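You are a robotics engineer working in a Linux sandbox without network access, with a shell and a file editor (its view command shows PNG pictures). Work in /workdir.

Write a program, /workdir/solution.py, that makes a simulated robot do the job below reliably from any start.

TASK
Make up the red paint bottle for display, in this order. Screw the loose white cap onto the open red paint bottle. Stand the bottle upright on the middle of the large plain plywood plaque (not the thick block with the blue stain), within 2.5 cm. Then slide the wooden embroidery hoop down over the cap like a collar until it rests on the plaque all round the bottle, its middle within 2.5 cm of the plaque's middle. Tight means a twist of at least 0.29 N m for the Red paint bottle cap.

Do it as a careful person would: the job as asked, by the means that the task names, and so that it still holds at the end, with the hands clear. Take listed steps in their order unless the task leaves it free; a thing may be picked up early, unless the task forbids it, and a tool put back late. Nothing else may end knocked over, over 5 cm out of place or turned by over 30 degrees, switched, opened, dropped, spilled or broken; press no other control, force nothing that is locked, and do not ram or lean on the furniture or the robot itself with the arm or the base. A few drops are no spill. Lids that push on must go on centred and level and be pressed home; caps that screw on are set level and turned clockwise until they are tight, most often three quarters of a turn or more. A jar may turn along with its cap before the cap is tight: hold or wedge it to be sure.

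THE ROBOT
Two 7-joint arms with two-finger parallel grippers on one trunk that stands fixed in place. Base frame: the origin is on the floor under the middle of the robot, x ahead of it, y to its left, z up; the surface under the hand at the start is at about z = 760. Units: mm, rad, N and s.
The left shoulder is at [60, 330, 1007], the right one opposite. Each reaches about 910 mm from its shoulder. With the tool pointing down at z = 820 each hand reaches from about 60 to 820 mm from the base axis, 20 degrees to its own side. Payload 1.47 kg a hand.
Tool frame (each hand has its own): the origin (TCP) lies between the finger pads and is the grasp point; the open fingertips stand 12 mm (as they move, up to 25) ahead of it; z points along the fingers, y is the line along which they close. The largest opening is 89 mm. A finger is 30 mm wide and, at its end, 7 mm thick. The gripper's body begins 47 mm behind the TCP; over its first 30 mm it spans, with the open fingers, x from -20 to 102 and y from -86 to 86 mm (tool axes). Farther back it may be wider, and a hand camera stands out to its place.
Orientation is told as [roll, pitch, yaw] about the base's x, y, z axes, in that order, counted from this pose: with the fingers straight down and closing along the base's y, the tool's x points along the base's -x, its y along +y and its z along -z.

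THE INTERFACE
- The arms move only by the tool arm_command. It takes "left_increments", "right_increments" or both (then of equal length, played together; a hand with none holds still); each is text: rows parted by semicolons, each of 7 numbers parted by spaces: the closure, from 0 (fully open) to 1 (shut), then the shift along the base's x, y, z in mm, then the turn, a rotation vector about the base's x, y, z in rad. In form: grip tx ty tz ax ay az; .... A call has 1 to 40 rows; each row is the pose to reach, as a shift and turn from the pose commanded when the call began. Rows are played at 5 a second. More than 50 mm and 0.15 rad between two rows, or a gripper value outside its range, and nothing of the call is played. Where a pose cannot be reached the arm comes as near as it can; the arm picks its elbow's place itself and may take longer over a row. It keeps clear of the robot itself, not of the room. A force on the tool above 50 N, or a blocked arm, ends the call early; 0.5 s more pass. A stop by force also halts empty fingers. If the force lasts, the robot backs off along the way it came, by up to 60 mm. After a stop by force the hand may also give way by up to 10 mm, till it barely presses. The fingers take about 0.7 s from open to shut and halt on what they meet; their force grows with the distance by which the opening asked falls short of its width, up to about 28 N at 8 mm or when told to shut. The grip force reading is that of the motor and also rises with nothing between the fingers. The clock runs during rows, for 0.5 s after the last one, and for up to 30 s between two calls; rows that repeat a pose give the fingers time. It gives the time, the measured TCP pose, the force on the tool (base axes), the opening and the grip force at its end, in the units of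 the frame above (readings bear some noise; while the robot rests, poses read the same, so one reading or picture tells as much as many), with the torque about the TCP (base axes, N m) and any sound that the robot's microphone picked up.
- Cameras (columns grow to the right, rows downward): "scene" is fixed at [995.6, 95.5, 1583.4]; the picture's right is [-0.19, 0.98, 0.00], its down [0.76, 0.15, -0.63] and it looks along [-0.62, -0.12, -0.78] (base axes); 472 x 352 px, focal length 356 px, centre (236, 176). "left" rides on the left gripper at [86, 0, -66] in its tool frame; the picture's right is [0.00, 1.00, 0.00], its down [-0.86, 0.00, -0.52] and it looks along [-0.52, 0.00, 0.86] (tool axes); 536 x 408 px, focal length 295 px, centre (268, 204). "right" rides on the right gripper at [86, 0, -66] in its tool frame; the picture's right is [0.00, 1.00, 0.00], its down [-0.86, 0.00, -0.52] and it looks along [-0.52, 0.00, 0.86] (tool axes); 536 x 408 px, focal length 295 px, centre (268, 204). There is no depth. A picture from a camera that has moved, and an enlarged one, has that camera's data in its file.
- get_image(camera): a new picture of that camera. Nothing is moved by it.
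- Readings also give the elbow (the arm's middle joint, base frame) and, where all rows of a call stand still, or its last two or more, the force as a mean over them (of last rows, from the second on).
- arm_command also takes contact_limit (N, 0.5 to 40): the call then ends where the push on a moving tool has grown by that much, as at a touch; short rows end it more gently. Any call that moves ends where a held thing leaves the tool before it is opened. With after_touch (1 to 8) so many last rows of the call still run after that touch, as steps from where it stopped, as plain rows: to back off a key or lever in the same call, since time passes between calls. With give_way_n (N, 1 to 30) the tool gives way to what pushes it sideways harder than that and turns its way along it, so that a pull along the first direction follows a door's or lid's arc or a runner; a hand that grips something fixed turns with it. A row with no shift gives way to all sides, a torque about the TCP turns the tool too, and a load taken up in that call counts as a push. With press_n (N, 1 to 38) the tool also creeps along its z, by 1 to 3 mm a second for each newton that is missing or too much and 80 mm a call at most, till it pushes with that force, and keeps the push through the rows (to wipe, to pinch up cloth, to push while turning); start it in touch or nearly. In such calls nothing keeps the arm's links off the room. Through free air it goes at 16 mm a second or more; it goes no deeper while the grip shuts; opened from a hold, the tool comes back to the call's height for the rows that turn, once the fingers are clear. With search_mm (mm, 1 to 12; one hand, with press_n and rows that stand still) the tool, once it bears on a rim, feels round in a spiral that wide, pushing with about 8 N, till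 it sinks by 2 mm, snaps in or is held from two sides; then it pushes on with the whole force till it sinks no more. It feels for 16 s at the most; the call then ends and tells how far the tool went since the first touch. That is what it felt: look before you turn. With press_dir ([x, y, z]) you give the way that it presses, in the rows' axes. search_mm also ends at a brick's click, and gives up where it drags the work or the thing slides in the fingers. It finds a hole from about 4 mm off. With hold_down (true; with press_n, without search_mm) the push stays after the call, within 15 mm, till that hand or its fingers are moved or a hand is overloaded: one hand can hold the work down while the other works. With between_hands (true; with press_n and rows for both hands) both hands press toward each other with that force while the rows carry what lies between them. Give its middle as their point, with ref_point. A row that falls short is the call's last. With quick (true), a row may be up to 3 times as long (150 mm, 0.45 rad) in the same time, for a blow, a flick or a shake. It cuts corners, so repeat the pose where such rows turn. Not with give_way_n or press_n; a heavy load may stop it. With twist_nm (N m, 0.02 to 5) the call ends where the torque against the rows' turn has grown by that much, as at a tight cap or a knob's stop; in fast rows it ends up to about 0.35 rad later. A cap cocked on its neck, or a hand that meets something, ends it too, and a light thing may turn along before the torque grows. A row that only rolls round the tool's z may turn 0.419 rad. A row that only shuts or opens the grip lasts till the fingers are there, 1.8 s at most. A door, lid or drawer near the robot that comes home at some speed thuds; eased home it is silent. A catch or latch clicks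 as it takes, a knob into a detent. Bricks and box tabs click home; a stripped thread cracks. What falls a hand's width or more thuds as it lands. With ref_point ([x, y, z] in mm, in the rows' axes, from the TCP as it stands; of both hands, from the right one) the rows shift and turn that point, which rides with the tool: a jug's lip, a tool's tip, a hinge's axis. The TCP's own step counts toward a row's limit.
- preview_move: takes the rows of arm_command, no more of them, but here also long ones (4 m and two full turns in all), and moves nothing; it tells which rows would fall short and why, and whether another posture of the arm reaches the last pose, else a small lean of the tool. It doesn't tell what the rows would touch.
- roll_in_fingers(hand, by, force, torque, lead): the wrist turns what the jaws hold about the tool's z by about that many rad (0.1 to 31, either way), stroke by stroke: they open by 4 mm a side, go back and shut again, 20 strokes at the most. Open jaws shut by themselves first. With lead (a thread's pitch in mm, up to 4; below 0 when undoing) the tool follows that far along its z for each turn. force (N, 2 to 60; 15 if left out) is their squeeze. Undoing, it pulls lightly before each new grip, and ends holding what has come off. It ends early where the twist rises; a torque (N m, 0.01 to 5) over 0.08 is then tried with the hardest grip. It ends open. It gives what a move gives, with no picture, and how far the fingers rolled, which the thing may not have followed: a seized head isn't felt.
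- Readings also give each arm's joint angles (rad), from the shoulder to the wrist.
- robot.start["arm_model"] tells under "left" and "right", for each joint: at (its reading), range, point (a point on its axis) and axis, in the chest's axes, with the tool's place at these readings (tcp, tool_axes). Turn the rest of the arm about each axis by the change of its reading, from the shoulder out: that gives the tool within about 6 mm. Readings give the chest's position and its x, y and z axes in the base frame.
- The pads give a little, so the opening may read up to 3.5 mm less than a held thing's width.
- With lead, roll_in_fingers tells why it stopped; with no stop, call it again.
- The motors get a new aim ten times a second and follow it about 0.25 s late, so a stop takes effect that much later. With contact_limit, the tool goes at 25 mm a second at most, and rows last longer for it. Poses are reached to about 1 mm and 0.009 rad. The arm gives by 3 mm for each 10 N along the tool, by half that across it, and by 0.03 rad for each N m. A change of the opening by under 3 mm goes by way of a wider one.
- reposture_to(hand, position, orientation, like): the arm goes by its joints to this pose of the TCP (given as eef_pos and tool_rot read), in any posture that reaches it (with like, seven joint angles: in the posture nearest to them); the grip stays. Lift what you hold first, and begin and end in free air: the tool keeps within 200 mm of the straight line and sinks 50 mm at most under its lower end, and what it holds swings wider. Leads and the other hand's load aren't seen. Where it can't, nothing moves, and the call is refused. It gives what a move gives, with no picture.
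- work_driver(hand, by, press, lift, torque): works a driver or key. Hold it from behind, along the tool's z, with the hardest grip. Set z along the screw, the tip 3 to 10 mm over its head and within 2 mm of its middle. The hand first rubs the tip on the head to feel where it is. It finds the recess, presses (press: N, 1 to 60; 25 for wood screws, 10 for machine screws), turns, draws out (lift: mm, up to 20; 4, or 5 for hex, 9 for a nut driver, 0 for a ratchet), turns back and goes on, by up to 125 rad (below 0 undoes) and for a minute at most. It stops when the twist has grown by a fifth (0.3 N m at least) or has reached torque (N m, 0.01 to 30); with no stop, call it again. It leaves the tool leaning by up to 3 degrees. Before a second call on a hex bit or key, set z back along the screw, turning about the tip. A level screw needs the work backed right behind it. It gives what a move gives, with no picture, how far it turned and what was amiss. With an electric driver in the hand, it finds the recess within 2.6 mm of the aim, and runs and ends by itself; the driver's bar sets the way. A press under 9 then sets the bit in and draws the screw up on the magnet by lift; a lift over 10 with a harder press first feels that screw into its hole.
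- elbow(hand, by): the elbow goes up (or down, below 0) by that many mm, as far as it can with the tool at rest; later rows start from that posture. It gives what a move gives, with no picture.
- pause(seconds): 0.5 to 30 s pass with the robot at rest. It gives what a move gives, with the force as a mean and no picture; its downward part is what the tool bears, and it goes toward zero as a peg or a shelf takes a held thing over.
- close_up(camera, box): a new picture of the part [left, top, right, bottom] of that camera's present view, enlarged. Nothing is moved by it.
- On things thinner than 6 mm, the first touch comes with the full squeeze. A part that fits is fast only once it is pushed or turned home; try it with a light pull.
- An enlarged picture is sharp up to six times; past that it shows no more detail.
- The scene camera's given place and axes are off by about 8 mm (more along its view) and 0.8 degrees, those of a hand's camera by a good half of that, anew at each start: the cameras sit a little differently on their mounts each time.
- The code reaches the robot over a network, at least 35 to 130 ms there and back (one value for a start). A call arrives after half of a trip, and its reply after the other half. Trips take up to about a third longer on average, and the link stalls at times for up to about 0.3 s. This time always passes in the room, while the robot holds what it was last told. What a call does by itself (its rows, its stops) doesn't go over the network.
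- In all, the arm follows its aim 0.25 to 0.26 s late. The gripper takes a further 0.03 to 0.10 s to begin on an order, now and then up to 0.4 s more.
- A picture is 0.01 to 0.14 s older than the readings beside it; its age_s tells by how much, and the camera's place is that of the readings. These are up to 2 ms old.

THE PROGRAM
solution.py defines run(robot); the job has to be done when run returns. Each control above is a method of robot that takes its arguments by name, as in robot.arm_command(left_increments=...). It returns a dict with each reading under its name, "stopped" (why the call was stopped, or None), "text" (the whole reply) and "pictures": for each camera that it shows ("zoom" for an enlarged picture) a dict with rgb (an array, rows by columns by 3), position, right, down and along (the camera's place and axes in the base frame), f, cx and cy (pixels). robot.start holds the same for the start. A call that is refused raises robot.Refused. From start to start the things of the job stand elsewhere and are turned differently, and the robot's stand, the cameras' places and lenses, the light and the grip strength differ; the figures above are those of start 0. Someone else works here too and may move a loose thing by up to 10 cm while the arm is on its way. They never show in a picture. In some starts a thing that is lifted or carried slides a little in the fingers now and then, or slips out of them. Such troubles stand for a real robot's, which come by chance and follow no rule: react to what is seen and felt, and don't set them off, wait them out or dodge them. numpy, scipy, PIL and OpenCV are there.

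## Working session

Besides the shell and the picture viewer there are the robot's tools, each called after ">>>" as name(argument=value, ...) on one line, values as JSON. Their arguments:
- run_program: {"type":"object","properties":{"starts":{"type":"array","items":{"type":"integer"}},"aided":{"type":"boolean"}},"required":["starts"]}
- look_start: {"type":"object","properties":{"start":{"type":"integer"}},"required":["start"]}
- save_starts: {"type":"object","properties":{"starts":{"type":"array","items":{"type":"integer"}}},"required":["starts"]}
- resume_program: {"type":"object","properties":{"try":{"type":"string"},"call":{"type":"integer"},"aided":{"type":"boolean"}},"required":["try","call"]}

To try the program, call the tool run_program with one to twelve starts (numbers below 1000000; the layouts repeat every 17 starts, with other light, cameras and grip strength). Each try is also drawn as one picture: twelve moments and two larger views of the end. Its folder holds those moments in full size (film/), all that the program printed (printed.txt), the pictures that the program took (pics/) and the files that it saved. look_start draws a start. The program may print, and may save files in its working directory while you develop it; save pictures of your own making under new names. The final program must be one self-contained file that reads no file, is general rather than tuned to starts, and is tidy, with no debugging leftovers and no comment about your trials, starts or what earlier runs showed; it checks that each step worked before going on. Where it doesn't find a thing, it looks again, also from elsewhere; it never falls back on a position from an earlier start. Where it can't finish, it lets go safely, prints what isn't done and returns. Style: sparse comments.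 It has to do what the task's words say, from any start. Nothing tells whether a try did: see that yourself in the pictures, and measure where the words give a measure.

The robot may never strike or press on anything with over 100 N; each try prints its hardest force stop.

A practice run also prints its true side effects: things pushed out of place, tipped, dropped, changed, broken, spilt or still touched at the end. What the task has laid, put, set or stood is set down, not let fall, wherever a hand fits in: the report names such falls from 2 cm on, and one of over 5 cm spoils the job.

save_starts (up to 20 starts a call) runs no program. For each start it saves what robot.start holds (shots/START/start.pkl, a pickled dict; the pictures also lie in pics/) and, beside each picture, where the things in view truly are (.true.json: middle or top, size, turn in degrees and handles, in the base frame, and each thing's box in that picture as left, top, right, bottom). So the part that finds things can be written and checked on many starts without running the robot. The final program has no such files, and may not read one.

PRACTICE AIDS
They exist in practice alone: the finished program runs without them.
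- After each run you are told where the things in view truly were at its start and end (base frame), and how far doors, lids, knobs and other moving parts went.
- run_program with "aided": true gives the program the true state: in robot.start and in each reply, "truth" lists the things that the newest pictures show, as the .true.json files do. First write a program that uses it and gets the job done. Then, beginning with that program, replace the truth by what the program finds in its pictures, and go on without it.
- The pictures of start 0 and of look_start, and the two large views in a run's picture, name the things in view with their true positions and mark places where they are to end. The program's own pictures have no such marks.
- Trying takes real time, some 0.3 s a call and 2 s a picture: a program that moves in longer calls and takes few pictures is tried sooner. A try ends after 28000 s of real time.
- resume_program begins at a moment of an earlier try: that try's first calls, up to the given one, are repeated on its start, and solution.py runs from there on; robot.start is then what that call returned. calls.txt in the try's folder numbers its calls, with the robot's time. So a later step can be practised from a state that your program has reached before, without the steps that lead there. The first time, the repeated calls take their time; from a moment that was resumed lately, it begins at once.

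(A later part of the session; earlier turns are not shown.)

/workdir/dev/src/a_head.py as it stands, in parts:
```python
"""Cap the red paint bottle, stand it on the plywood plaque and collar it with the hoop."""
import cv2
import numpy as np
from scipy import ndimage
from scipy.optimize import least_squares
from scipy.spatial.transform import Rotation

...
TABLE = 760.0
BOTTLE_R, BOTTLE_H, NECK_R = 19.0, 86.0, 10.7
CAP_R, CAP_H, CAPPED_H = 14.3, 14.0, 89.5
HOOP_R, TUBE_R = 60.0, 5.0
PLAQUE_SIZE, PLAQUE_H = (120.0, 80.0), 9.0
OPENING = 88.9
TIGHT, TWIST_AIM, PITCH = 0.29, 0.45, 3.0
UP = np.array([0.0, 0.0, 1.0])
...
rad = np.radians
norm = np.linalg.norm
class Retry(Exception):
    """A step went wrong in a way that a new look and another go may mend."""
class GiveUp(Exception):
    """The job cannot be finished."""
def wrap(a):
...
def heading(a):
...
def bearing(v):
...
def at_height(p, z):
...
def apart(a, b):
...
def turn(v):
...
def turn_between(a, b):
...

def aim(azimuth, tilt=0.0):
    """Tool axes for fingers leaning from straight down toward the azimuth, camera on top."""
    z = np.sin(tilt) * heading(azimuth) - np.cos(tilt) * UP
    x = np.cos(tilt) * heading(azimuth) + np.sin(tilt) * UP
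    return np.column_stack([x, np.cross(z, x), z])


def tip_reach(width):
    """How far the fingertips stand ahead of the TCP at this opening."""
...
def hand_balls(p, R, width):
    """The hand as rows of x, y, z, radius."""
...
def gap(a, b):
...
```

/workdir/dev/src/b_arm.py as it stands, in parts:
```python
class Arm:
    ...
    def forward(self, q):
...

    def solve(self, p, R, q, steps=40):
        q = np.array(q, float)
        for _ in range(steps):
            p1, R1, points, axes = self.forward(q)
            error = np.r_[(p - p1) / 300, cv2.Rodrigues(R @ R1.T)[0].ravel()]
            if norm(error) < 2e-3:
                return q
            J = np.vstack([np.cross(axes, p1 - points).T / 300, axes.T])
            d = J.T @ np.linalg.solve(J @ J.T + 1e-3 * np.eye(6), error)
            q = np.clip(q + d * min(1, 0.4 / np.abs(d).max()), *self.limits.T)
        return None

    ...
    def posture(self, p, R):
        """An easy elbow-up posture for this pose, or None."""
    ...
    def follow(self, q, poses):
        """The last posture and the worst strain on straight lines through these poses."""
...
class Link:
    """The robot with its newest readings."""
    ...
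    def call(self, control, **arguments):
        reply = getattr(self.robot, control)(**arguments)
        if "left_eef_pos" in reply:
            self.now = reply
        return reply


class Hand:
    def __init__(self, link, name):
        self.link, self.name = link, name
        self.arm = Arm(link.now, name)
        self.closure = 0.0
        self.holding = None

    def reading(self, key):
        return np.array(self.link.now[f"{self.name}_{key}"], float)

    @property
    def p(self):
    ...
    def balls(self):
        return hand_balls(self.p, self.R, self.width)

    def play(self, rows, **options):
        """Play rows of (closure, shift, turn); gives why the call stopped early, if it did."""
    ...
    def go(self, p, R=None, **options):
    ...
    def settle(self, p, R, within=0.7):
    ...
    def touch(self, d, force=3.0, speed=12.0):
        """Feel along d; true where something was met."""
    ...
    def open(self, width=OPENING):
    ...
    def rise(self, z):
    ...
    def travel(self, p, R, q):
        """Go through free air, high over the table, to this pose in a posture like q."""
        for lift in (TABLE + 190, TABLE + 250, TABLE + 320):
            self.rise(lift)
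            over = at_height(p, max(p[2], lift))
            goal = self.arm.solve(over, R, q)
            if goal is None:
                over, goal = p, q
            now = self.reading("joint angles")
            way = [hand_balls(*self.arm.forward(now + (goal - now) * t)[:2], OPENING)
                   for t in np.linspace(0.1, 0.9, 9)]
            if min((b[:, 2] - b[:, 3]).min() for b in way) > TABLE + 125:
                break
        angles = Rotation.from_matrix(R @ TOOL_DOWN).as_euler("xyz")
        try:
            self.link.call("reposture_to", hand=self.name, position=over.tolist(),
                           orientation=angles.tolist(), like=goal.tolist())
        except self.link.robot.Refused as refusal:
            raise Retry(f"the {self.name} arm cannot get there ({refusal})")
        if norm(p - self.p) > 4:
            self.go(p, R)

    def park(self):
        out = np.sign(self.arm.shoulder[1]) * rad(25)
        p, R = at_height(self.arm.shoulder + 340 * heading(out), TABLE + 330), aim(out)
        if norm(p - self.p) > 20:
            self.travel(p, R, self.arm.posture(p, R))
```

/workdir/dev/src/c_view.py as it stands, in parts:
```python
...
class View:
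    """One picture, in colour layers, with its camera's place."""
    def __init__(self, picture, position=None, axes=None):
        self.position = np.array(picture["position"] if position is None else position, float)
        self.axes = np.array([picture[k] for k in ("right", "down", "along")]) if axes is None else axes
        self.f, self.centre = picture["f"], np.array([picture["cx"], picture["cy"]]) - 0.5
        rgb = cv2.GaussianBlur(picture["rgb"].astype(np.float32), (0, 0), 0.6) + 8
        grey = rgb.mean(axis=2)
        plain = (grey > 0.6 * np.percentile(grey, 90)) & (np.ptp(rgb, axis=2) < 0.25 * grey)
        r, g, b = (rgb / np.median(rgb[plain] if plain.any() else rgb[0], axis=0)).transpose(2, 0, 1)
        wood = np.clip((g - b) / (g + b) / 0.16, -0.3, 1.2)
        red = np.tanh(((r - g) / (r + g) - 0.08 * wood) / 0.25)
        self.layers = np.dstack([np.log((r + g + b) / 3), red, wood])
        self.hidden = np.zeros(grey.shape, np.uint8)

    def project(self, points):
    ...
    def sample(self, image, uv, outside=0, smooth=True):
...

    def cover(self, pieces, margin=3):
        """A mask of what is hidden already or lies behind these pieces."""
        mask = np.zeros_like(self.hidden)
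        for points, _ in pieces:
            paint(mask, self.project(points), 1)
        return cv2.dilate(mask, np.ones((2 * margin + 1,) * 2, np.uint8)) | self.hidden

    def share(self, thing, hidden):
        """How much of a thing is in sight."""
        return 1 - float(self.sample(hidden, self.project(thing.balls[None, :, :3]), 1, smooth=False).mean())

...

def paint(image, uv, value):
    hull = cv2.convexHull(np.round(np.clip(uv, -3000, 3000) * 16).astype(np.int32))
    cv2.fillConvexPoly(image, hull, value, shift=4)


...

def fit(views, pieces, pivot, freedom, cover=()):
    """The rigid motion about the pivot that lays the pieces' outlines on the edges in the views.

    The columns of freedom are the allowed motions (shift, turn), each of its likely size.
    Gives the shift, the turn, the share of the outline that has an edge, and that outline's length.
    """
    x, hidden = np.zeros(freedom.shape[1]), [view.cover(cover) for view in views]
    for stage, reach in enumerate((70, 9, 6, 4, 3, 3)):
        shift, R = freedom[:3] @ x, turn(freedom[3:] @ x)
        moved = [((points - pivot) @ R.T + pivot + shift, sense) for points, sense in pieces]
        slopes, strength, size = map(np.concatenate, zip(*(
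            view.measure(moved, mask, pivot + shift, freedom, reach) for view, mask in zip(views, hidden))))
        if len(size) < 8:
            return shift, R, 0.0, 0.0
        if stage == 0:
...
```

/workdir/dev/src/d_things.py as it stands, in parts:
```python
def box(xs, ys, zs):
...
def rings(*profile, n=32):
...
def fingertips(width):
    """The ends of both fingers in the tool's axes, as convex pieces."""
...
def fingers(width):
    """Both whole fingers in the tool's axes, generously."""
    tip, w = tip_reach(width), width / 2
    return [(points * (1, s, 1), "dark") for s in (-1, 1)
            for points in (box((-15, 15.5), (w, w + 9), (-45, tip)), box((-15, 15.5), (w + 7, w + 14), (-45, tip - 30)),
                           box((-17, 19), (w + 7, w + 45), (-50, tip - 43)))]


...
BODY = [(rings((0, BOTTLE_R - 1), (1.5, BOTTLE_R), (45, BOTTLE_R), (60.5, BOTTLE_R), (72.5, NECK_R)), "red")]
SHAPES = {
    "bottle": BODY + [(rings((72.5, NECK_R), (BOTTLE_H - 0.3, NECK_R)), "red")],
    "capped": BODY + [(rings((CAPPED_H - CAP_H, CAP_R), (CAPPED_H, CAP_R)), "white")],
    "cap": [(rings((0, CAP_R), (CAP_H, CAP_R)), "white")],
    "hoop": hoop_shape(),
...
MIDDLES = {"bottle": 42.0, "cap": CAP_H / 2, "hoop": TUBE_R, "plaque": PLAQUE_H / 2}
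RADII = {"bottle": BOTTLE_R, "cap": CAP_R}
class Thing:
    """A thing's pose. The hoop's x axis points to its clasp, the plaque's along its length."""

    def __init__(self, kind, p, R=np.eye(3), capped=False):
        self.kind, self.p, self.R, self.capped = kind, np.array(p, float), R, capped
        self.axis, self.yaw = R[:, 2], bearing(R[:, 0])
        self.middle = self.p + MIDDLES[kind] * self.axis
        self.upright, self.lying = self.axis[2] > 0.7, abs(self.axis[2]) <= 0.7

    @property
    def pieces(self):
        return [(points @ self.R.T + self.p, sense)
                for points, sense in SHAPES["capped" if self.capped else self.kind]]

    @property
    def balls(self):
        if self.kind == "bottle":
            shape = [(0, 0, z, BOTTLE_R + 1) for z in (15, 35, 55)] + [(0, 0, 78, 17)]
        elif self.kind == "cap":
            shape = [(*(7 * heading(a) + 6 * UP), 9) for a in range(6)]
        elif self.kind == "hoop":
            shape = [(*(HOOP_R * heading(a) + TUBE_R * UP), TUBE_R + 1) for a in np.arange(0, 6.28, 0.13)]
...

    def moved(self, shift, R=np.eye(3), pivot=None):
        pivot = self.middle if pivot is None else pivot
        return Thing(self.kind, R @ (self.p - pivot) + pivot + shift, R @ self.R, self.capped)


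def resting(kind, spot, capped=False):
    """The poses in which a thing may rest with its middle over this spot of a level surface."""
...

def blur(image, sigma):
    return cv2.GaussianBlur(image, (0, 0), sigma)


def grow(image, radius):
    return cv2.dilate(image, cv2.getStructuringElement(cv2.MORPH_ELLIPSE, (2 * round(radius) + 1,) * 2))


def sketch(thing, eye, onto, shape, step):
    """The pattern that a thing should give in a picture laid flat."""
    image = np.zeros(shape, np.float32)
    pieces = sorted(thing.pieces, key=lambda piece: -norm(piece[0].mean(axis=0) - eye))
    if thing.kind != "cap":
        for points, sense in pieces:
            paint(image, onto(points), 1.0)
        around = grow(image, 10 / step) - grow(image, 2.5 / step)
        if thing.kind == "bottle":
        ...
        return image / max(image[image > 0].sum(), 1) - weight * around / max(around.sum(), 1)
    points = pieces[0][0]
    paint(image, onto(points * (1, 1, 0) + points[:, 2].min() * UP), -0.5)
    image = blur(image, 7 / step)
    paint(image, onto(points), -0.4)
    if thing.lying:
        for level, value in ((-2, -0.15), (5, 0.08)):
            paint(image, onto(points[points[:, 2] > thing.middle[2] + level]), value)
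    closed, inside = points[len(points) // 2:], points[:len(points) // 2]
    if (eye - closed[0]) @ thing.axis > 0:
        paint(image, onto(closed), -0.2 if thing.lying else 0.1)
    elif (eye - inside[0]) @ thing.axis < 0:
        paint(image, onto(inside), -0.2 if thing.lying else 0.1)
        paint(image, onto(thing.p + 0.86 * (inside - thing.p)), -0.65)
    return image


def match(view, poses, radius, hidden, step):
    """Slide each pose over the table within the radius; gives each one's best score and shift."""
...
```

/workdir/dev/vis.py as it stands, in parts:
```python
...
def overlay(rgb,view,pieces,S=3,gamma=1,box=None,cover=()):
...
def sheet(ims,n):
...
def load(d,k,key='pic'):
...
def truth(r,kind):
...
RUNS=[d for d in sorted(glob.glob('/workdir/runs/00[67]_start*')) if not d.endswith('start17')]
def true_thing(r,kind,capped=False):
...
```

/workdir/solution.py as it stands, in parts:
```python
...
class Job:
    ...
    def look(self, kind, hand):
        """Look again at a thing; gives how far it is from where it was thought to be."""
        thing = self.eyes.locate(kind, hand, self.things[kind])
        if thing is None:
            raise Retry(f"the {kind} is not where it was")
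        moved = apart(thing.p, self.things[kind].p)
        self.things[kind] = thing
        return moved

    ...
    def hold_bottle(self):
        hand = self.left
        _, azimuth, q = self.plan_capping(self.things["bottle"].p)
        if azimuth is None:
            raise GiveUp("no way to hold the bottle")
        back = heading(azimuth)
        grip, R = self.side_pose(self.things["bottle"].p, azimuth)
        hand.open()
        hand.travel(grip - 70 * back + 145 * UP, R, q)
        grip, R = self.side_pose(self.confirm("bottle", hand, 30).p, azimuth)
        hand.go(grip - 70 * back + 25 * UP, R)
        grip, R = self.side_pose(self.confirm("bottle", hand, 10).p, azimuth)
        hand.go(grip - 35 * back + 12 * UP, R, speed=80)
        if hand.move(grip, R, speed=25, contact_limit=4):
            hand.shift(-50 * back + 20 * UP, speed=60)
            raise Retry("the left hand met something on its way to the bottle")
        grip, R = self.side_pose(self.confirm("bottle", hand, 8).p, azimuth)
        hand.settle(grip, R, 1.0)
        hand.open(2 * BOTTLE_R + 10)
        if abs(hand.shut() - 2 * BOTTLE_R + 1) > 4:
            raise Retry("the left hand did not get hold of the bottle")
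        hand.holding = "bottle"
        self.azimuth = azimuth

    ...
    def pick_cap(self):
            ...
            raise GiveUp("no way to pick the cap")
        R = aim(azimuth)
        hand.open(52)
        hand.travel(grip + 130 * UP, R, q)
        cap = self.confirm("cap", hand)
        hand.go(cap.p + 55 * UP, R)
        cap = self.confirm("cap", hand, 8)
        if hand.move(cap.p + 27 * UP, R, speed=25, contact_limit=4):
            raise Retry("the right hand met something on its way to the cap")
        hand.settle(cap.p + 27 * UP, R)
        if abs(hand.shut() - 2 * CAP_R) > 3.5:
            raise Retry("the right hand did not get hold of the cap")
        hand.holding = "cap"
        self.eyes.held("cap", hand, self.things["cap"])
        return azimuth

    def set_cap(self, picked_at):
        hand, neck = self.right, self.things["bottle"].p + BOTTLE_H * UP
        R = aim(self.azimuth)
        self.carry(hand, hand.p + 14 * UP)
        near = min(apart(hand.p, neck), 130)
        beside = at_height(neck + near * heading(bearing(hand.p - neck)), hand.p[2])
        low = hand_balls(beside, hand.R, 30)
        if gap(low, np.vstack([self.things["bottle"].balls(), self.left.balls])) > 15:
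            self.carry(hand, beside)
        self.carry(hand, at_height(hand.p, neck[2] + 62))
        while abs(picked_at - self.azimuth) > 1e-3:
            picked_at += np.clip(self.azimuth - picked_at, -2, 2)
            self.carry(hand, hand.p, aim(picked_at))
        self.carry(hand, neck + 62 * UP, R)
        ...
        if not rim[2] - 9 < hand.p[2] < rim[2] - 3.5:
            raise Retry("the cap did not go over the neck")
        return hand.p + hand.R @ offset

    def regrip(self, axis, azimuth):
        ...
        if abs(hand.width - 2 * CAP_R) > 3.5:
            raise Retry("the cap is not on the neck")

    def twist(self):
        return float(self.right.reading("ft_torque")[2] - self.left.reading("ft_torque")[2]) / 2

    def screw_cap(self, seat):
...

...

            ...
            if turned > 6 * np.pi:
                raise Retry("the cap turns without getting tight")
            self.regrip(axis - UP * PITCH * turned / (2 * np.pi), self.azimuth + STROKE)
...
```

View /workdir/dev/m.png

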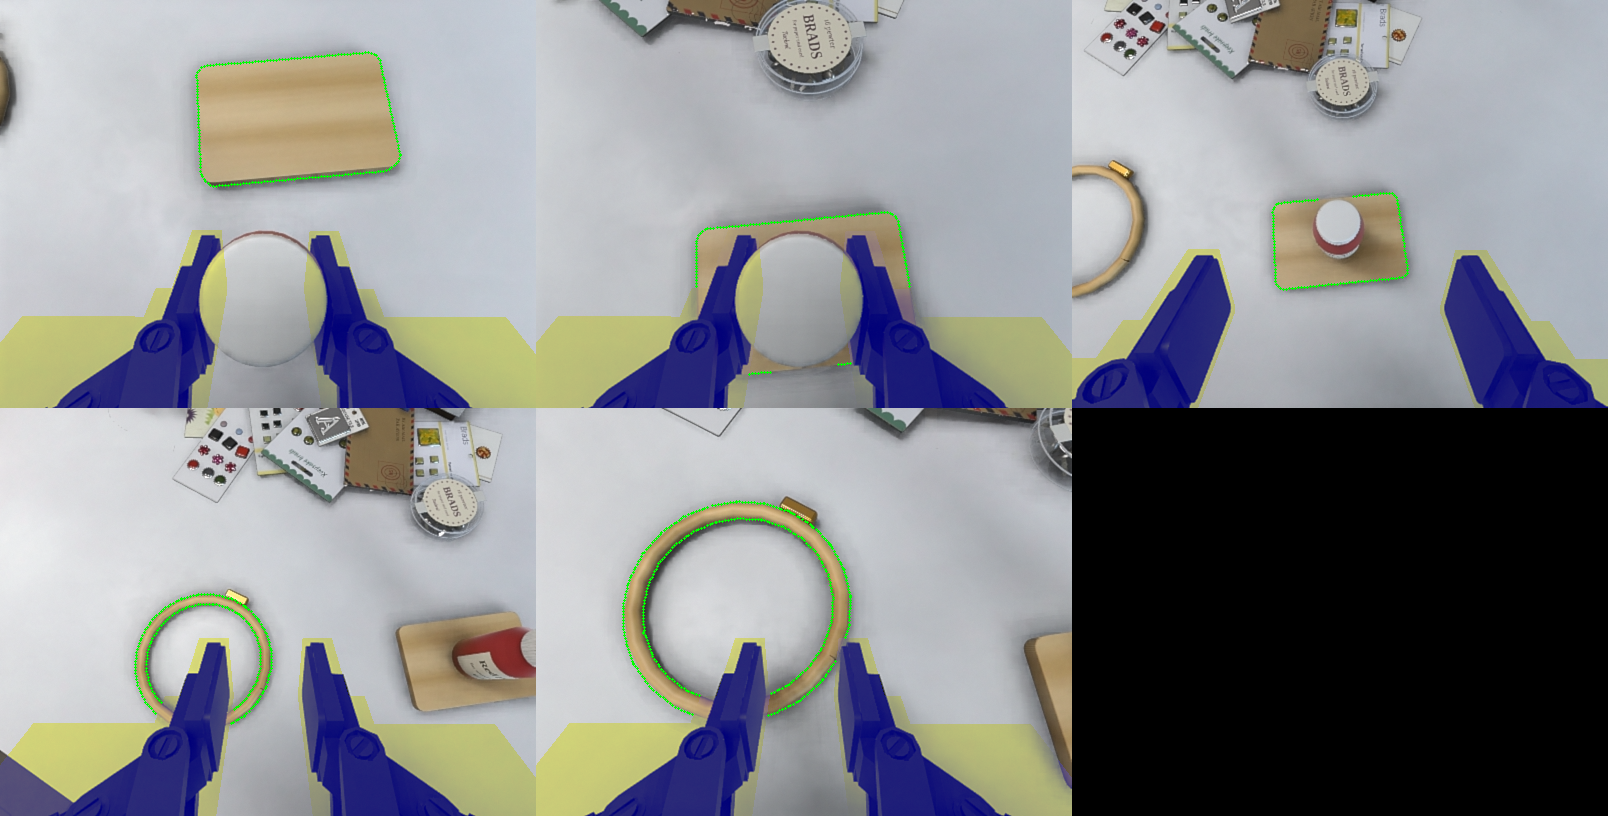

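```bash
cd /workdir && python3 - <<'E'
s=open('/workdir/dev/src/d_things.py').read()
s=s.replace('box((-17, 19), (w + 7, w + 45), (-50, tip - 43)))]','np.vstack([box((-17, 19), (w + 8, w + 19), (tip - 42,)),\n                                      box((-17, 19), (w + 3, w + 32), (tip - 65,))]))]')
open('/workdir/dev/src/d_things.py','w').write(s)
E
cat > dev/t.py <<'E'
PARTS=['a_head','b_arm','c_view','d_things','e_eyes']; exec(open('/workdir/dev/vis.py').read())
rng=np.random.default_rng(0)
def freedom(shifts=(),turns=()): return np.array([[*d,0,0,0] for d in shifts]+[[0,0,0,*w] for w in turns],float).T
ims=[]
def show(r,v,t,cover=()):
    rgb=r['pic']['rgb'].copy(); rgb[v.hidden>0,2]=120; ims.append(overlay(rgb,v,t.pieces,S=1,cover=cover))
for k,kind in [(19,'hoop'),(20,'hoop'),(21,'hoop'),(22,'hoop'),(25,'hoop'),(27,'hoop'),(28,'hoop'),(13,'bottle'),(16,'bottle'),(8,'cap'),(9,'cap')]:
    E=[]
    for d in RUNS:
        try: r,v=load(d,k)
        except Exception: continue
        t=true_thing(r,kind,kind=='bottle'); X,Y,Z=r['R'].T; H=np.cross(Y,UP)*-1
        if r['kind']!=kind: continue
        if kind=='hoop':
            t=t.moved(-4.3*t.R[:,0])
            piv=t.middle+60*Y*np.sign((r['p']-t.p)@Y)
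            F=np.column_stack([freedom([3*H]),freedom(turns=[rad(5)*Y,rad(4)*H]),freedom([2.5*UP,1.5*Y],[rad(2)*UP])]) if k>20 else freedom([5*H,5*Y])
            if k>20: F=F[:,:5]
        elif kind=='bottle':
            piv=t.middle; F=np.column_stack([freedom(turns=[rad(3)*Y]),freedom([2*UP,1*Y,1*H],[rad(.7)*H])])
        else:
            piv=t.middle; F=np.column_stack([freedom([2*X,1.5*UP]),freedom(turns=[rad(3)*Y]),freedom([1*Y])])
        t0=t.moved(rng.normal(0,1,3),turn(rng.normal(0,.01,3)))
        sh,R,sup,L=fit([v],t0.pieces,piv,F); t1=t0.moved(sh,R,piv)
        e=t1.middle-t.middle
        E.append([e@H,e@Y,e[2],np.degrees(np.arccos(t1.axis[2])),truth(r,kind)['tilt'],sup,L])
        if d in(RUNS[4],RUNS[6]) and k in(22,28,16,9): show(r,v,t1)
    E=np.array(E); print(k,kind,len(E),'mean',E.mean(0),'sd',E.std(0)[:3],'tilt err',np.abs(E[:,3]-E[:,4]).max().round(1),'min',E[:,5:].min(0))
sheet(ims,3)
E
export OMP_NUM_THREADS=1; python3 dev/t.py
```

```text
19 hoop 12 mean [  1.11  -0.58   0.15   0.71   0.     0.93 659.77] sd [1.23 1.07 0.77] tilt err 1.3 min [  0.81 635.69]
20 hoop 12 mean [  0.74  -0.06   0.2    0.66   0.     0.79 580.76] sd [0.78 1.18 0.85] tilt err 1.0 min [  0.6 306.9]
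21 hoop 9 mean [  1.    -0.93  -1.68   1.76   0.     0.9  393.99] sd [0.84 0.75 0.43] tilt err 2.6 min [  0.86 337.38]
22 hoop 9 mean [  1.05  -1.18  -1.78   1.44   0.     0.84 393.49] sd [0.65 0.67 0.6 ] tilt err 2.4 min [  0.79 333.25]
25 hoop 9 mean [  1.18  -0.98  -1.93   1.84   0.33   0.8  398.91] sd [0.54 0.86 0.8 ] tilt err 2.8 min [  0.69 336.15]
27 hoop 9 mean [  1.25  -0.74  -1.98   1.47   0.44   0.8  401.3 ] sd [0.49 0.97 0.87] tilt err 2.4 min [  0.7  336.14]
28 hoop 9 mean [  0.91  -0.88  -1.99   1.56   0.89   0.72 402.29] sd [0.53 0.58 0.49] tilt err 1.8 min [  0.62 329.77]
13 bottle 12 mean [ 0.66 -0.03 -2.98  1.02  0.    1.   64.96] sd [0.63 0.33 1.19] tilt err 2.9 min [ 0.99 42.32]
16 bottle 12 mean [ 0.68  0.43 -1.81  0.78  0.08  0.96 64.66] sd [0.69 0.7  2.  ] tilt err 1.4 min [ 0.72 43.98]
8 cap 12 mean [ 0.17  0.24 -0.44  1.15  0.08  0.54 54.23] sd [1.26 0.71 1.07] tilt err 4.3 min [ 0.35 52.53]
9 cap 12 mean [-0.6  -0.03 -1.4   2.34  0.08  0.84 54.31] sd [0.53 0.32 0.78] tilt err 3.6 min [ 0.7  51.79]
```

View /workdir/dev/m.png

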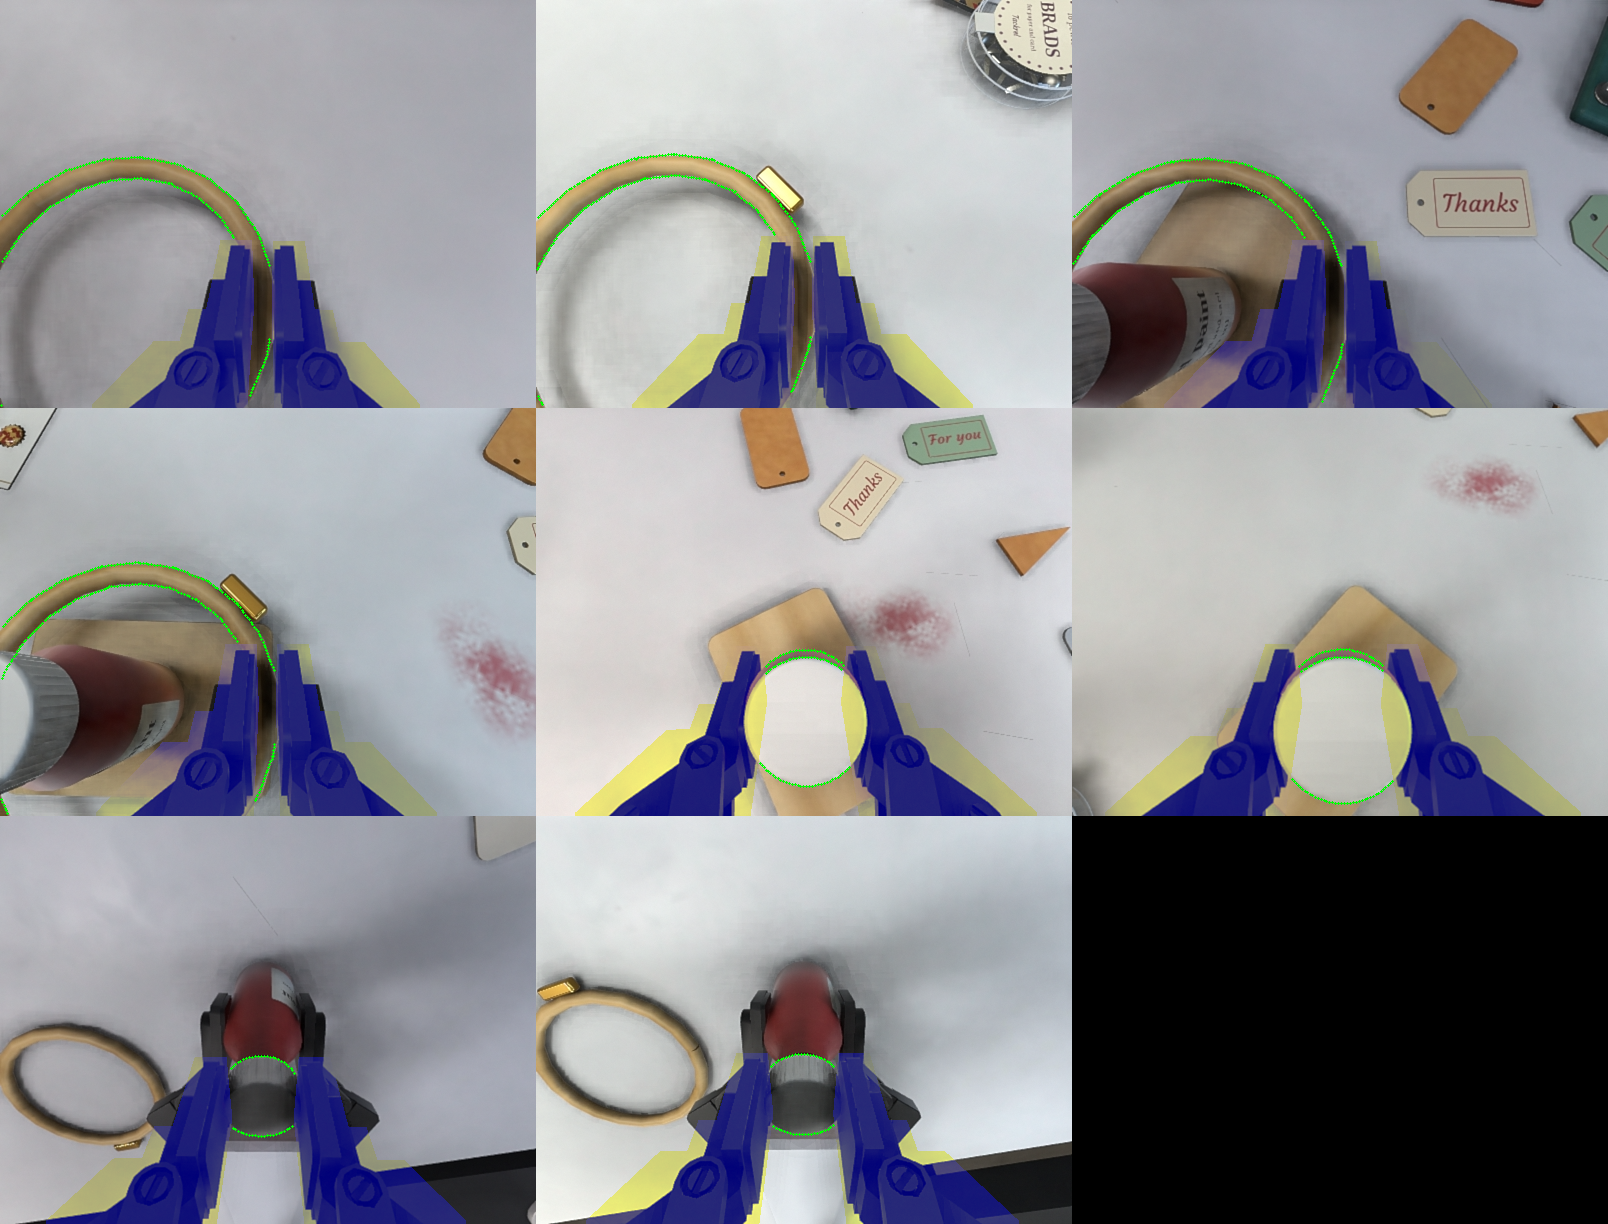

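```bash
cd /workdir && mkdir -p dev/old && cp dev/src/*.py dev/old/ && rm dev/src/{c_truth,d_job,e_devrun,x_flip}.py && python3 - <<'E'
import re
s=open('dev/src/a_head.py').read()
s=s.replace('import cv2\n','from collections import namedtuple\n\nimport cv2\n').replace('from scipy.optimize import least_squares\n','')
s=s.replace('CAP_R, CAP_H, CAPPED_H = 14.3, 14.0, 89.5','CAP_R, CAP_H, CAPPED_H = 14.1, 14.0, 89.5').replace('HOOP_R, TUBE_R = 60.0, 5.0','HOOP_R, TUBE_R = 59.6, 4.9')
s=s.replace('''def aim(azimuth''','''def levelling(axis):
    """The shortest turn that stands this axis upright."""
    w = np.cross(axis, UP)
    return w * np.arctan2(norm(w), axis[2]) / max(norm(w), 1e-9)


def aim(azimuth''')
open('dev/src/a_head.py','w').write(s)

s=open('dev/src/b_arm.py').read()
s=s.replace('''    def solve(self''','''    def balls(self, q):
        shoulder, elbow, wrist = self.forward(q)[2][[1, 3, 5]]
        line = np.vstack([np.linspace(shoulder, elbow, 5), np.linspace(elbow, wrist, 8)])
        return np.column_stack([line, np.full(len(line), 55.0)])

    def solve(self''')
s=s.replace('''        reply = getattr(self.robot, control)(**arguments)
        if "left_eef_pos" in reply:
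            self.now = reply
        return reply
''','''        try:
            reply = getattr(self.robot, control)(**arguments)
        except self.robot.Refused as refusal:
            raise Retry(f"{control} was refused ({refusal})") from None
        if "left_eef_pos" in reply:
            self.now = reply
        return reply

    def pause(self, seconds):
        self.call("pause", seconds=seconds)
''')
s=s.replace('''        self.holding = None

    def reading''','''        self.load = self.origin = self.grip_width = None

    def reading''')
s=s.replace('''        return hand_balls(self.p, self.R, self.width)
''','''        return np.vstack([hand_balls(self.p, self.R, self.width), self.arm.balls(self.reading("joint angles"))])

    @property
    def carried(self):
        return self.load.moved(self.p, self.R, np.zeros(3))

    @property
    def gripping(self):
        return self.load is not None and self.width > self.grip_width - 4

    def note_load(self, thing):
        self.load = thing.moved(-self.p, self.R.T, self.p)
''')
s=s.replace('''        self.holding = None

    def shut(self):
        self.play([(1.0, (0, 0, 0), (0, 0, 0))] * 2)
        return self.width
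''','''        self.load = None

    def shut(self, expected):
        """Close the fingers; true where they hold something of about this width."""
        self.play([(1.0, (0, 0, 0), (0, 0, 0))] * 2)
        self.origin, self.grip_width = (self.p, self.R), self.width
        return abs(self.width - expected) < 3.8
''')
a=s.index('        try:\n            self.link.call("reposture_to"'); b=s.index('        if norm(p - self.p) > 4:')
s=s[:a]+'''        self.link.call("reposture_to", hand=self.name, position=over.tolist(),
                       orientation=angles.tolist(), like=goal.tolist())
'''+s[b:]
a=s.index('    def park')
s=s[:a]+'''    def park(self):
        """Stand aside, with the camera on the middle of the table."""
        side = np.sign(self.arm.shoulder[1])
        p, R = at_height(self.arm.shoulder + (320, side * 130, 0), TABLE + 320), aim(-side * rad(55), rad(48))
        if norm(p - self.p) > 20:
            self.travel(p, R, self.arm.posture(p, R))
'''
open('dev/src/b_arm.py','w').write(s)

s=open('dev/src/c_view.py').read()
s=s.replace('''    def share(self''','''    def hide(self, balls):
        depths = (balls[:, :3] - self.position) @ self.axes[2]
        for (u, v), radius, depth in zip(self.project(balls[:, :3]), balls[:, 3], depths):
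            if depth > 2 * radius:
                cv2.circle(self.hidden, (round(u), round(v)), round(self.f * radius / depth), 1, -1)

    def bare(self, spots):
        """Which of these spots show as empty table."""
        light, red, wood = blur(self.layers, 1.0).transpose(2, 0, 1)
        odd = (np.hypot(*np.gradient(light)) > 0.025) | (light < -0.6) | (red > 0.25) | (np.abs(wood) > 0.3)
        odd = grow(odd.astype(np.uint8) | self.hidden, 4)
        return self.sample(odd, self.project(spots[None]), 1, smooth=False)[0] == 0

    def share(self''')
s=s.replace('''        return cv2.dilate(mask, np.ones((2 * margin + 1,) * 2, np.uint8)) | self.hidden''','''        return grow(mask, 3) | self.hidden''').replace('def cover(self, pieces, margin=3)','def cover(self, pieces)')
s=s.replace('''def paint(image''','''def blur(image, sigma):
    return cv2.GaussianBlur(image, (0, 0), sigma)


def grow(image, radius):
    return cv2.dilate(image, cv2.getStructuringElement(cv2.MORPH_ELLIPSE, (2 * round(radius) + 1,) * 2))


def paint(image''')
s=s.replace('rgb = cv2.GaussianBlur(picture["rgb"].astype(np.float32), (0, 0), 0.6) + 8','rgb = blur(picture["rgb"].astype(np.float32), 0.6) + 8')
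s=s.replace('''def fit(views, pieces, pivot, freedom, cover=()):''','''def motions(*columns):
    """The freedoms of a fit, from ("shift" or "turn", vector of its likely size)."""
    return np.array([[*v, 0, 0, 0] if what == "shift" else [0, 0, 0, *v] for what, v in columns], float).T


def fit(views, hidden, pieces, pivot, freedom):''')
s=s.replace('''    The columns of freedom are the allowed motions (shift, turn), each of its likely size.
''','')
s=s.replace('''    x, hidden = np.zeros(freedom.shape[1]), [view.cover(cover) for view in views]''','''    x = np.zeros(freedom.shape[1])''')
open('dev/src/c_view.py','w').write(s)

s=open('dev/src/d_things.py').read()
a=s.index('def blur'); b=s.index('def sketch'); s=s[:a]+s[b:]
s=s.replace('''"capped": BODY + [(rings((CAPPED_H - CAP_H, CAP_R), (CAPPED_H, CAP_R)), "white")],
    "cap": [(rings((0, CAP_R), (CAP_H, CAP_R)), "white")],''','''"capped": BODY + [(CAP + (CAPPED_H - CAP_H) * UP, "white")],
    "cap": [(CAP, "white")],''')
s=s.replace('SHAPES = {','CAP = rings((0, CAP_R), (CAP_H - 0.8, CAP_R), (CAP_H, CAP_R - 0.6))\nSHAPES = {')
s=s.replace('closed, inside = points[len(points) // 2:], points[:len(points) // 2]','inside, closed, _ = np.split(points, 3)')
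s=s.replace('''    def moved(self''','''    @property
    def tilt(self):
        return float(norm(levelling(self.axis)))

    def moved(self''')
open('dev/src/d_things.py','w').write(s)
E
cat > dev/src/e_eyes.py <<'E'


KINDS = ("bottle", "plaque", "hoop", "cap")
LEAST_SCORE = {"bottle": 0.4, "plaque": 0.48, "hoop": 0.24, "cap": 0.62}
LEAST_SUPPORT = {"bottle": 0.48, "plaque": 0.68, "hoop": 0.52}
LEAST_OUTLINE = {"bottle": 130, "plaque": 60, "hoop": 200}
MOUNT_PLAY = np.diag([3.5, 3.0, 5.0, 0.005, 0.005, 0.005])
SPOTS = box(np.arange(200, 1000, 20), np.arange(-600, 601, 20), (TABLE,))


class Eyes:
    """The cameras, and what they have shown of the table."""

    def __init__(self, link, hands):
        self.link, self.hands = link, hands
        self.mounts, self.things, self.doubts = {}, {}, []
        self.bare = np.zeros(len(SPOTS), bool)
        self.bottle_states = (False,)

    def picture(self, camera):
        return self.link.call("get_image", camera=camera)["pictures"][camera]

    def hand_view(self, hand):
        picture = self.picture(hand.name)
        given = View(picture)
        place, axes = self.mounts.get(hand.name, (hand.R.T @ (given.position - hand.p), given.axes @ hand.R))
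        if hand.name not in self.mounts and hand.width > OPENING - 1.5:
            # The open fingers show how the camera really sits on its mount.
            view = View(picture, place, axes)
            view.hidden[int(0.86 * len(view.hidden)):] = 1
            shift, R, support, _ = fit([view], [view.hidden], fingertips(OPENING), place, MOUNT_PLAY)
            if support > 0.8:
                place, axes = self.mounts[hand.name] = place - R.T @ shift, axes @ R
        view = View(picture, hand.p + hand.R @ place, axes @ hand.R.T)
        view.hidden = view.cover([(points @ hand.R.T + hand.p, sense) for points, sense in fingers(hand.width)])
        return view

    def close_views(self, *hands):
        self.link.pause(0.5)
        return [self.hand_view(hand) for hand in hands]

    def all_views(self):
        """Both hands' views, then the scene's."""
        views = self.close_views(*self.hands) + [View(self.picture("scene"))]
        for view, owner in zip(views, (*self.hands, None)):
            for hand in self.hands:
                if hand is not owner:
                    view.hide(hand.balls)
            self.bare |= view.bare(SPOTS)
        return views

    @property
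    def clutter(self):
        """Balls on what was never seen as empty table, the things of the job apart."""
        own = np.vstack([thing.balls for thing in self.things.values()])
        spots = SPOTS[~self.bare]
        spots = spots[norm(spots[:, None, :2] - own[None, :, :2], axis=2).min(axis=1) > 45]
        return np.column_stack([spots + 8 * UP, np.full(len(spots), 12.0)])

    def floor(self, p):
        """The spot of the plaque or the table under this point."""
        plaque = self.things.get("plaque")
        on_plaque = plaque and (np.abs((p - plaque.p) @ plaque.R[:, :2]) < np.array(PLAQUE_SIZE) / 2).all()
        return at_height(p, TABLE + PLAQUE_H * bool(on_plaque))

    def mask(self, view, kind, searching=False):
        hiding = {"bottle": (), "plaque": ("bottle",) if searching else ("bottle", "hoop"),
                  "hoop": ("bottle", "plaque") if searching else ("bottle",), "cap": ("bottle", "hoop")}[kind]
        return view.cover([piece for name in hiding if name in self.things for piece in self.things[name].pieces])

    def judge(self, views, masks, kind, spot, radius):
        """The resting pose near this spot that best explains the views, after its score."""
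        spot = at_height(spot, TABLE) if kind == "plaque" else self.floor(spot)
        poses = [pose for capped in (self.bottle_states if kind == "bottle" else (False,))
                 for pose in resting(kind, spot, capped)]
        scores, weight, found = np.zeros(len(poses)), 0.06, []
        for view, mask in zip(views, masks):
            step = max(norm(spot - view.position) / 400, 0.7) * (1 if kind == "cap" else 1.5)
            _, shift = max(match(view, poses, radius, mask, 1.5 * step), key=lambda result: result[0])
            near = [pose.moved(shift) for pose in poses]
            results = match(view, near, 14, mask, step)
            seen = min(view.share(near[0], mask), view.share(poses[0], mask) + 0.3) ** 2
            scores += seen * np.array([score for score, _ in results])
            weight += seen
            found.append([(score * seen / step, pose.moved(shift)) for pose, (score, shift) in zip(near, results)])
        scores = scores / weight - [0.06 * pose.lying for pose in poses]
        best = int(np.argmax(scores))
        return scores[best], max((each[best] for each in found), key=lambda pair: pair[0])[1]

    def search(self, views, kind):
        """The likeliest place of a thing on the whole table, or None."""
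        masks, hits, spots = [self.mask(view, kind, True) for view in views], [], []
        for spot in box(np.arange(250, 1000, 120), np.arange(-600, 601, 120), (TABLE,)):
            poses = resting(kind, spot, kind == "bottle" and self.bottle_states[-1])
            for view, mask in zip(views, masks):
                results = match(view, poses[:1] + poses[1::2], 65, mask, 2.5 if kind == "cap" else 4)
                score, shift = max(results, key=lambda result: result[0])
                hits.append((score, spot + shift))
        for score, spot in sorted(hits, key=lambda hit: -hit[0]):
            if score > 0.1 and len(spots) < 6 and all(apart(spot, other) > 35 for other in spots):
                spots.append(spot)

        def merit(candidate):
            score, thing = candidate
            far = min(apart(thing.p, self.things[kind].p) / 400, 1) if kind in self.things else 0
            return score - 0.15 * far - 0.15 * sum(apart(thing.p, p) < 30 for name, p in self.doubts if name == kind)

        candidates = [self.judge(views, masks, kind, spot, 35) for spot in spots]
        candidates = [candidate for candidate in candidates if candidate[0] > LEAST_SCORE[kind]]
        return max(candidates, key=merit)[1] if candidates else None

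    def track(self, view, thing):
        """The exact pose of a thing that lies about where it is thought to, or None."""
        kind, mask = thing.kind, self.mask(view, thing.kind)
        if kind == "cap":
            score, cap = self.judge([view], [mask], kind, thing.middle, 15)
            if score < LEAST_SCORE[kind]:
                return None
            poses = [cap.moved(0, turn(UP * a)) for a in rad(np.arange(-9, 10, 3) if cap.lying else [0])]
            results = match(view, poses, 3, mask, max(norm(cap.p - view.position) / 500, 0.4))
            best = int(np.argmax([score for score, _ in results]))
            return poses[best].moved(results[best][1])
        x, y, _ = np.eye(3)
        freedom = [("shift", 5 * x), ("shift", 5 * y)]
        if kind == "plaque" or thing.lying:
            freedom += [("turn", rad(4) * UP)]
        if kind == "hoop" and "plaque" in self.things and apart(thing.p, self.things["plaque"].p) < 140:
            freedom += [("shift", 1.5 * UP), ("turn", rad(1.5) * x), ("turn", rad(1.5) * y)]
        shift, R, support, length = fit([view], [mask], thing.pieces, thing.middle, motions(*freedom))
        if support < LEAST_SUPPORT[kind] or length < LEAST_OUTLINE[kind]:
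            return None
        thing = thing.moved(shift, R)
        return with_clasp(view, self.mask(view, kind, True), thing) if kind == "hoop" else thing

    def locate(self, view, kind):
        """Look for a thing near its known place; true where it was found."""
        thing = self.track(view, self.things[kind])
        if thing is None or kind == "bottle" and len(self.bottle_states) > 1:
            score, thing = self.judge([view], [self.mask(view, kind, True)], kind, self.things[kind].middle, 40)
            thing = self.track(view, thing) if score > 0.8 * LEAST_SCORE[kind] else None
        if thing is not None:
            self.things[kind] = thing
        return thing is not None

    def find(self, views, kind):
        """Look for a thing in the hands' views and the scene's; true where it was found."""
        def clearest(thing):
            return sorted(views[:-1], key=lambda view: norm(thing.p - view.position)
                          / (view.share(thing, view.hidden) ** 2 + 0.01))

        if kind in self.things and self.locate(clearest(self.things[kind])[0], kind):
            return True
        thing = self.search(views, kind)
        if thing is not None:
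            self.things[kind] = thing
            any(self.locate(view, kind) for view in clearest(thing))
        return thing is not None

    def held(self, hand, *others):
        """Measure how the load really sits in the fingers; true where that could be seen."""
        views, thing = self.close_views(hand, *others), hand.carried
        across, ahead = hand.R[:, 1], np.cross(UP, hand.R[:, 1])
        masks, pivot, guesses = [0 * view.hidden for view in views], thing.middle, [(0, 0, 0)]
        if thing.kind == "hoop":
            masks, pivot = [self.mask(view, "hoop") for view in views], hand.p + 21 * hand.R[:, 2]
            guesses += [rad(a) * axis for a in (12, -12, 24, -24) for axis in (across, ahead)]
            freedom = [("shift", 3 * ahead), ("turn", rad(4) * across), ("turn", rad(3) * ahead), ("shift", 2 * UP)]
        elif thing.kind == "bottle":
            guesses += [rad(a) * across for a in (8, -8, 16, -16)]
            freedom = [("turn", rad(3) * across), ("shift", 3 * UP), ("shift", across), ("shift", ahead)]
        else:
            guesses += [rad(a) * across for a in (12, -12)]
            freedom = [("shift", 2.5 * ahead), ("shift", 2 * UP), ("turn", rad(3) * across), ("shift", across)]
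        for guess in guesses:
            start = thing.moved(0, turn(guess), pivot)
            shift, R, support, _ = fit(views, masks, start.pieces, pivot, motions(*freedom))
            if support > 0.52:
                hand.note_load(start.moved(shift, R, pivot))
                return True
        return False


def with_clasp(view, mask, hoop):
    """The hoop turned so that its x axis points to the clasp, where that shows."""
    uv = view.project(rings(*((TUBE_R, HOOP_R + r) for r in (8, 10, 12, 21)), n=72) @ hoop.R.T + hoop.p)
    uv = uv.reshape(4, 72, 2)
    brass = np.clip(view.sample(view.layers, uv)[..., 2], 0, 1) * (1 - view.sample(mask, uv, 1, smooth=False))
    signs = ndimage.uniform_filter1d(brass[:3].mean(axis=0) - brass[3], 4, mode="wrap")
    if signs.max() < 0.3:
        return hoop
    return hoop.moved(0, turn(hoop.axis * (np.argmax(signs) - 0.5) * np.pi / 36))
E
cat > dev/src/f_job.py <<'E'


LEAN, SIDE_LEAN, SIDE_HEIGHT = rad(45), rad(78), 46.0
CAP_GRIP, STROKE, STANDOFF = 27.0, 0.6, 130.0
WIDTHS = {"bottle": 2 * BOTTLE_R - 0.5, "cap": 2 * CAP_R + 0.4, "hoop": 2 * TUBE_R}
SPARE = {"bottle": 26.0, "cap": 22.0, "hoop": 22.0}

# inside: the thing's middle in the tool's axes. facing: a lying thing's axis from the hand's azimuth.
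Grip = namedtuple("Grip", "tilt end_tilt inside facing")
Move = namedtuple("Move", "cost hand grip begin end q")
Capping = namedtuple("Capping", "cost azimuth q_left pick q_right")


def grips(thing, tipping=False):
    """The ways to take a thing, to carry it as it is or to tip it a quarter turn toward upright."""
    def low(tilt, end_tilt, facing=None, side=0):
        height = RADII[thing.kind] if thing.lying else MIDDLES[thing.kind]
        depth = {"bottle": 9, "cap": 4, "hoop": 3}[thing.kind]
        x = np.sign(tilt) * ((height - 0.7 - depth * np.cos(tilt)) / abs(np.sin(tilt)) - 15)
        return Grip(tilt, end_tilt, np.array([x, side * HOOP_R, tip_reach(WIDTHS[thing.kind]) - depth]), facing)

    if thing.kind == "hoop":
        return [low(LEAN, LEAN, side=side) for side in (1, -1)]
    if thing.lying:
        return ([low(rad(55), rad(-35), np.pi), low(rad(-35), rad(55), 0.0)] if tipping
                else [low(LEAN, LEAN, facing) for facing in (0.0, np.pi)])
    if thing.kind == "cap":
        return [low(rad(55), rad(-35)) if tipping else low(LEAN, LEAN)]
    return [Grip(LEAN, LEAN, np.array([0.0, 0.0, 6.0]), None)]


def grip_pose(middle, grip, azimuth, tilt):
    R = aim(azimuth, tilt)
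    return middle - R @ grip.inside, R


def on_clasp(hoop, grip, R):
    return hoop.kind == "hoop" and abs(wrap(bearing(-R[:, 1] * grip.inside[1]) - hoop.yaw)) < rad(30)


def side_pose(bottle, azimuth):
    return bottle.p - 10 * heading(azimuth) + SIDE_HEIGHT * UP, aim(azimuth, SIDE_LEAN)


class Planner:
    """Chooses hands, directions and free spots."""

    def __init__(self, eyes):
        self.eyes, self.things, (self.left, self.right) = eyes, eyes.things, eyes.hands
        self.failures = []

    def obstacles(self, kind):
        """The other things of the job, but for a plaque that this one lies on."""
        own = self.things[kind].balls
        return np.vstack([thing.balls for name, thing in self.things.items()
                          if name != kind and not (name == "plaque" and gap(own, thing.balls) < 0)]
                         + [np.zeros((0, 4))])

    def crowding(self, poses, width, obstacles, clutter):
        balls = np.vstack([hand_balls(p, R, width) for p, R in poses])
        room = gap(balls, obstacles)
        if room < 2:
            return np.inf
        return max(0, 22 - room) / 5 + min(max(0, 5 - gap(balls[balls[:, 2] < TABLE + 60], clutter)) / 10, 1.5)

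    def reluctance(self, kind, hand, azimuth):
        return 0.5 * sum(abs(wrap(azimuth - a)) < rad(10) for k, h, a in self.failures if (k, h) == (kind, hand))

    def move(self, kind, goal, lift, tipping=False):
        """The best way to take a thing so that its middle comes to the goal, or None."""
        thing, obstacles, clutter = self.things[kind], self.obstacles(kind), self.eyes.clutter
        tall = self.things["bottle"].balls if kind != "bottle" else np.zeros((0, 4))
        width, moves = WIDTHS[kind] + SPARE[kind], []
        for hand in (self.left, self.right):
            arm = hand.arm
            for grip in grips(thing, tipping):
                ends = []
                for swing in rad([] if tipping else [0, -15, 15, -30, 30, -50, 50]):
                    end = bearing(goal - arm.shoulder) + swing
                    p, R = grip_pose(goal, grip, end, grip.end_tilt)
                    strain = arm.follow(arm.posture(p, R), [(p + lift * UP, R)])[1]
                    ends.append((strain + 0.3 * abs(swing) + self.reluctance(kind, hand, end)
                                 + self.crowding([(p, R)], width - 8, tall, clutter) / 2, end))
                swings = rad(np.arange(-180, 180, 20) if tipping else np.arange(-100, 101, 20))
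                begins = (bearing(thing.middle - arm.shoulder) + swings if grip.facing is None
                          else [bearing(thing.axis) - grip.facing])
                for begin in begins if tipping or np.isfinite(min(ends)[0]) else ():
                    p, R = grip_pose(thing.middle, grip, begin, grip.tilt)
                    way = [(p - d * R[:, 2], R) for d in (0, 40, 80, STANDOFF)]
                    if tipping:
                        over, R1 = grip_pose(goal, grip, begin, grip.end_tilt)
                        way += [(over - d * R1[:, 2], R1) for d in (0, 50, 100)]
                    cost = self.crowding(way, width, obstacles, clutter) + self.reluctance(kind, hand, begin)
                    if not np.isfinite(cost) or on_clasp(thing, grip, R):
                        continue
                    q = arm.posture(p, R)
                    cost += arm.follow(q, way[3:4])[1]
                    moves += [Move(cost + extra + 0.2 * abs(wrap(end - begin)), hand, grip, begin, end, q)
                              for extra, end in ([(0, begin)] if tipping else ends)]
        best = None
        for move in sorted((move for move in moves if np.isfinite(move.cost)), key=lambda move: move.cost)[:25]:
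            if best is None or move.cost < best.cost:
                p, R = grip_pose(goal, move.grip, move.end, move.grip.end_tilt)
                strain = move.hand.arm.follow(move.q, [(p + 30 * UP, R), (p, R), (p - STANDOFF * R[:, 2], R)])[1]
                if move.cost + strain / 2 < (best.cost if best else np.inf):
                    best = move._replace(cost=move.cost + strain / 2)
        return best

    def capping(self, bottle):
        """The best way for the left hand to hold this bottle while the right one caps it, or None."""
        left, right, clutter, holds = self.left.arm, self.right.arm, self.eyes.clutter, []
        others = np.vstack([thing.balls for kind, thing in self.things.items() if kind != "bottle"])
        over = bottle.p + (BOTTLE_H + 15) * UP
        for azimuth in rad(np.arange(-135, -14, 15)):
            p, R = side_pose(bottle, azimuth)
            way = [(p + t * (25 * UP - 70 * heading(azimuth)), R) for t in (0, 0.5, 1)]
            cost = self.crowding(way, OPENING, others, clutter) + self.reluctance("bottle", self.left, azimuth)
            if np.isfinite(cost):
                q_left, q_right = left.posture(p, R), right.posture(over, aim(azimuth))
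                cost += left.follow(q_left, [way[2], (way[2][0] + 120 * UP, R)])[1] + 0.5 * abs(azimuth + rad(80))
                cost += right.follow(q_right, [(over, aim(azimuth + s * STROKE)) for s in (1, -1)])[1]
                holds.append(Capping(cost, azimuth, q_left, azimuth, q_right))
        holds = sorted((hold for hold in holds if np.isfinite(hold.cost)), key=lambda hold: hold.cost)
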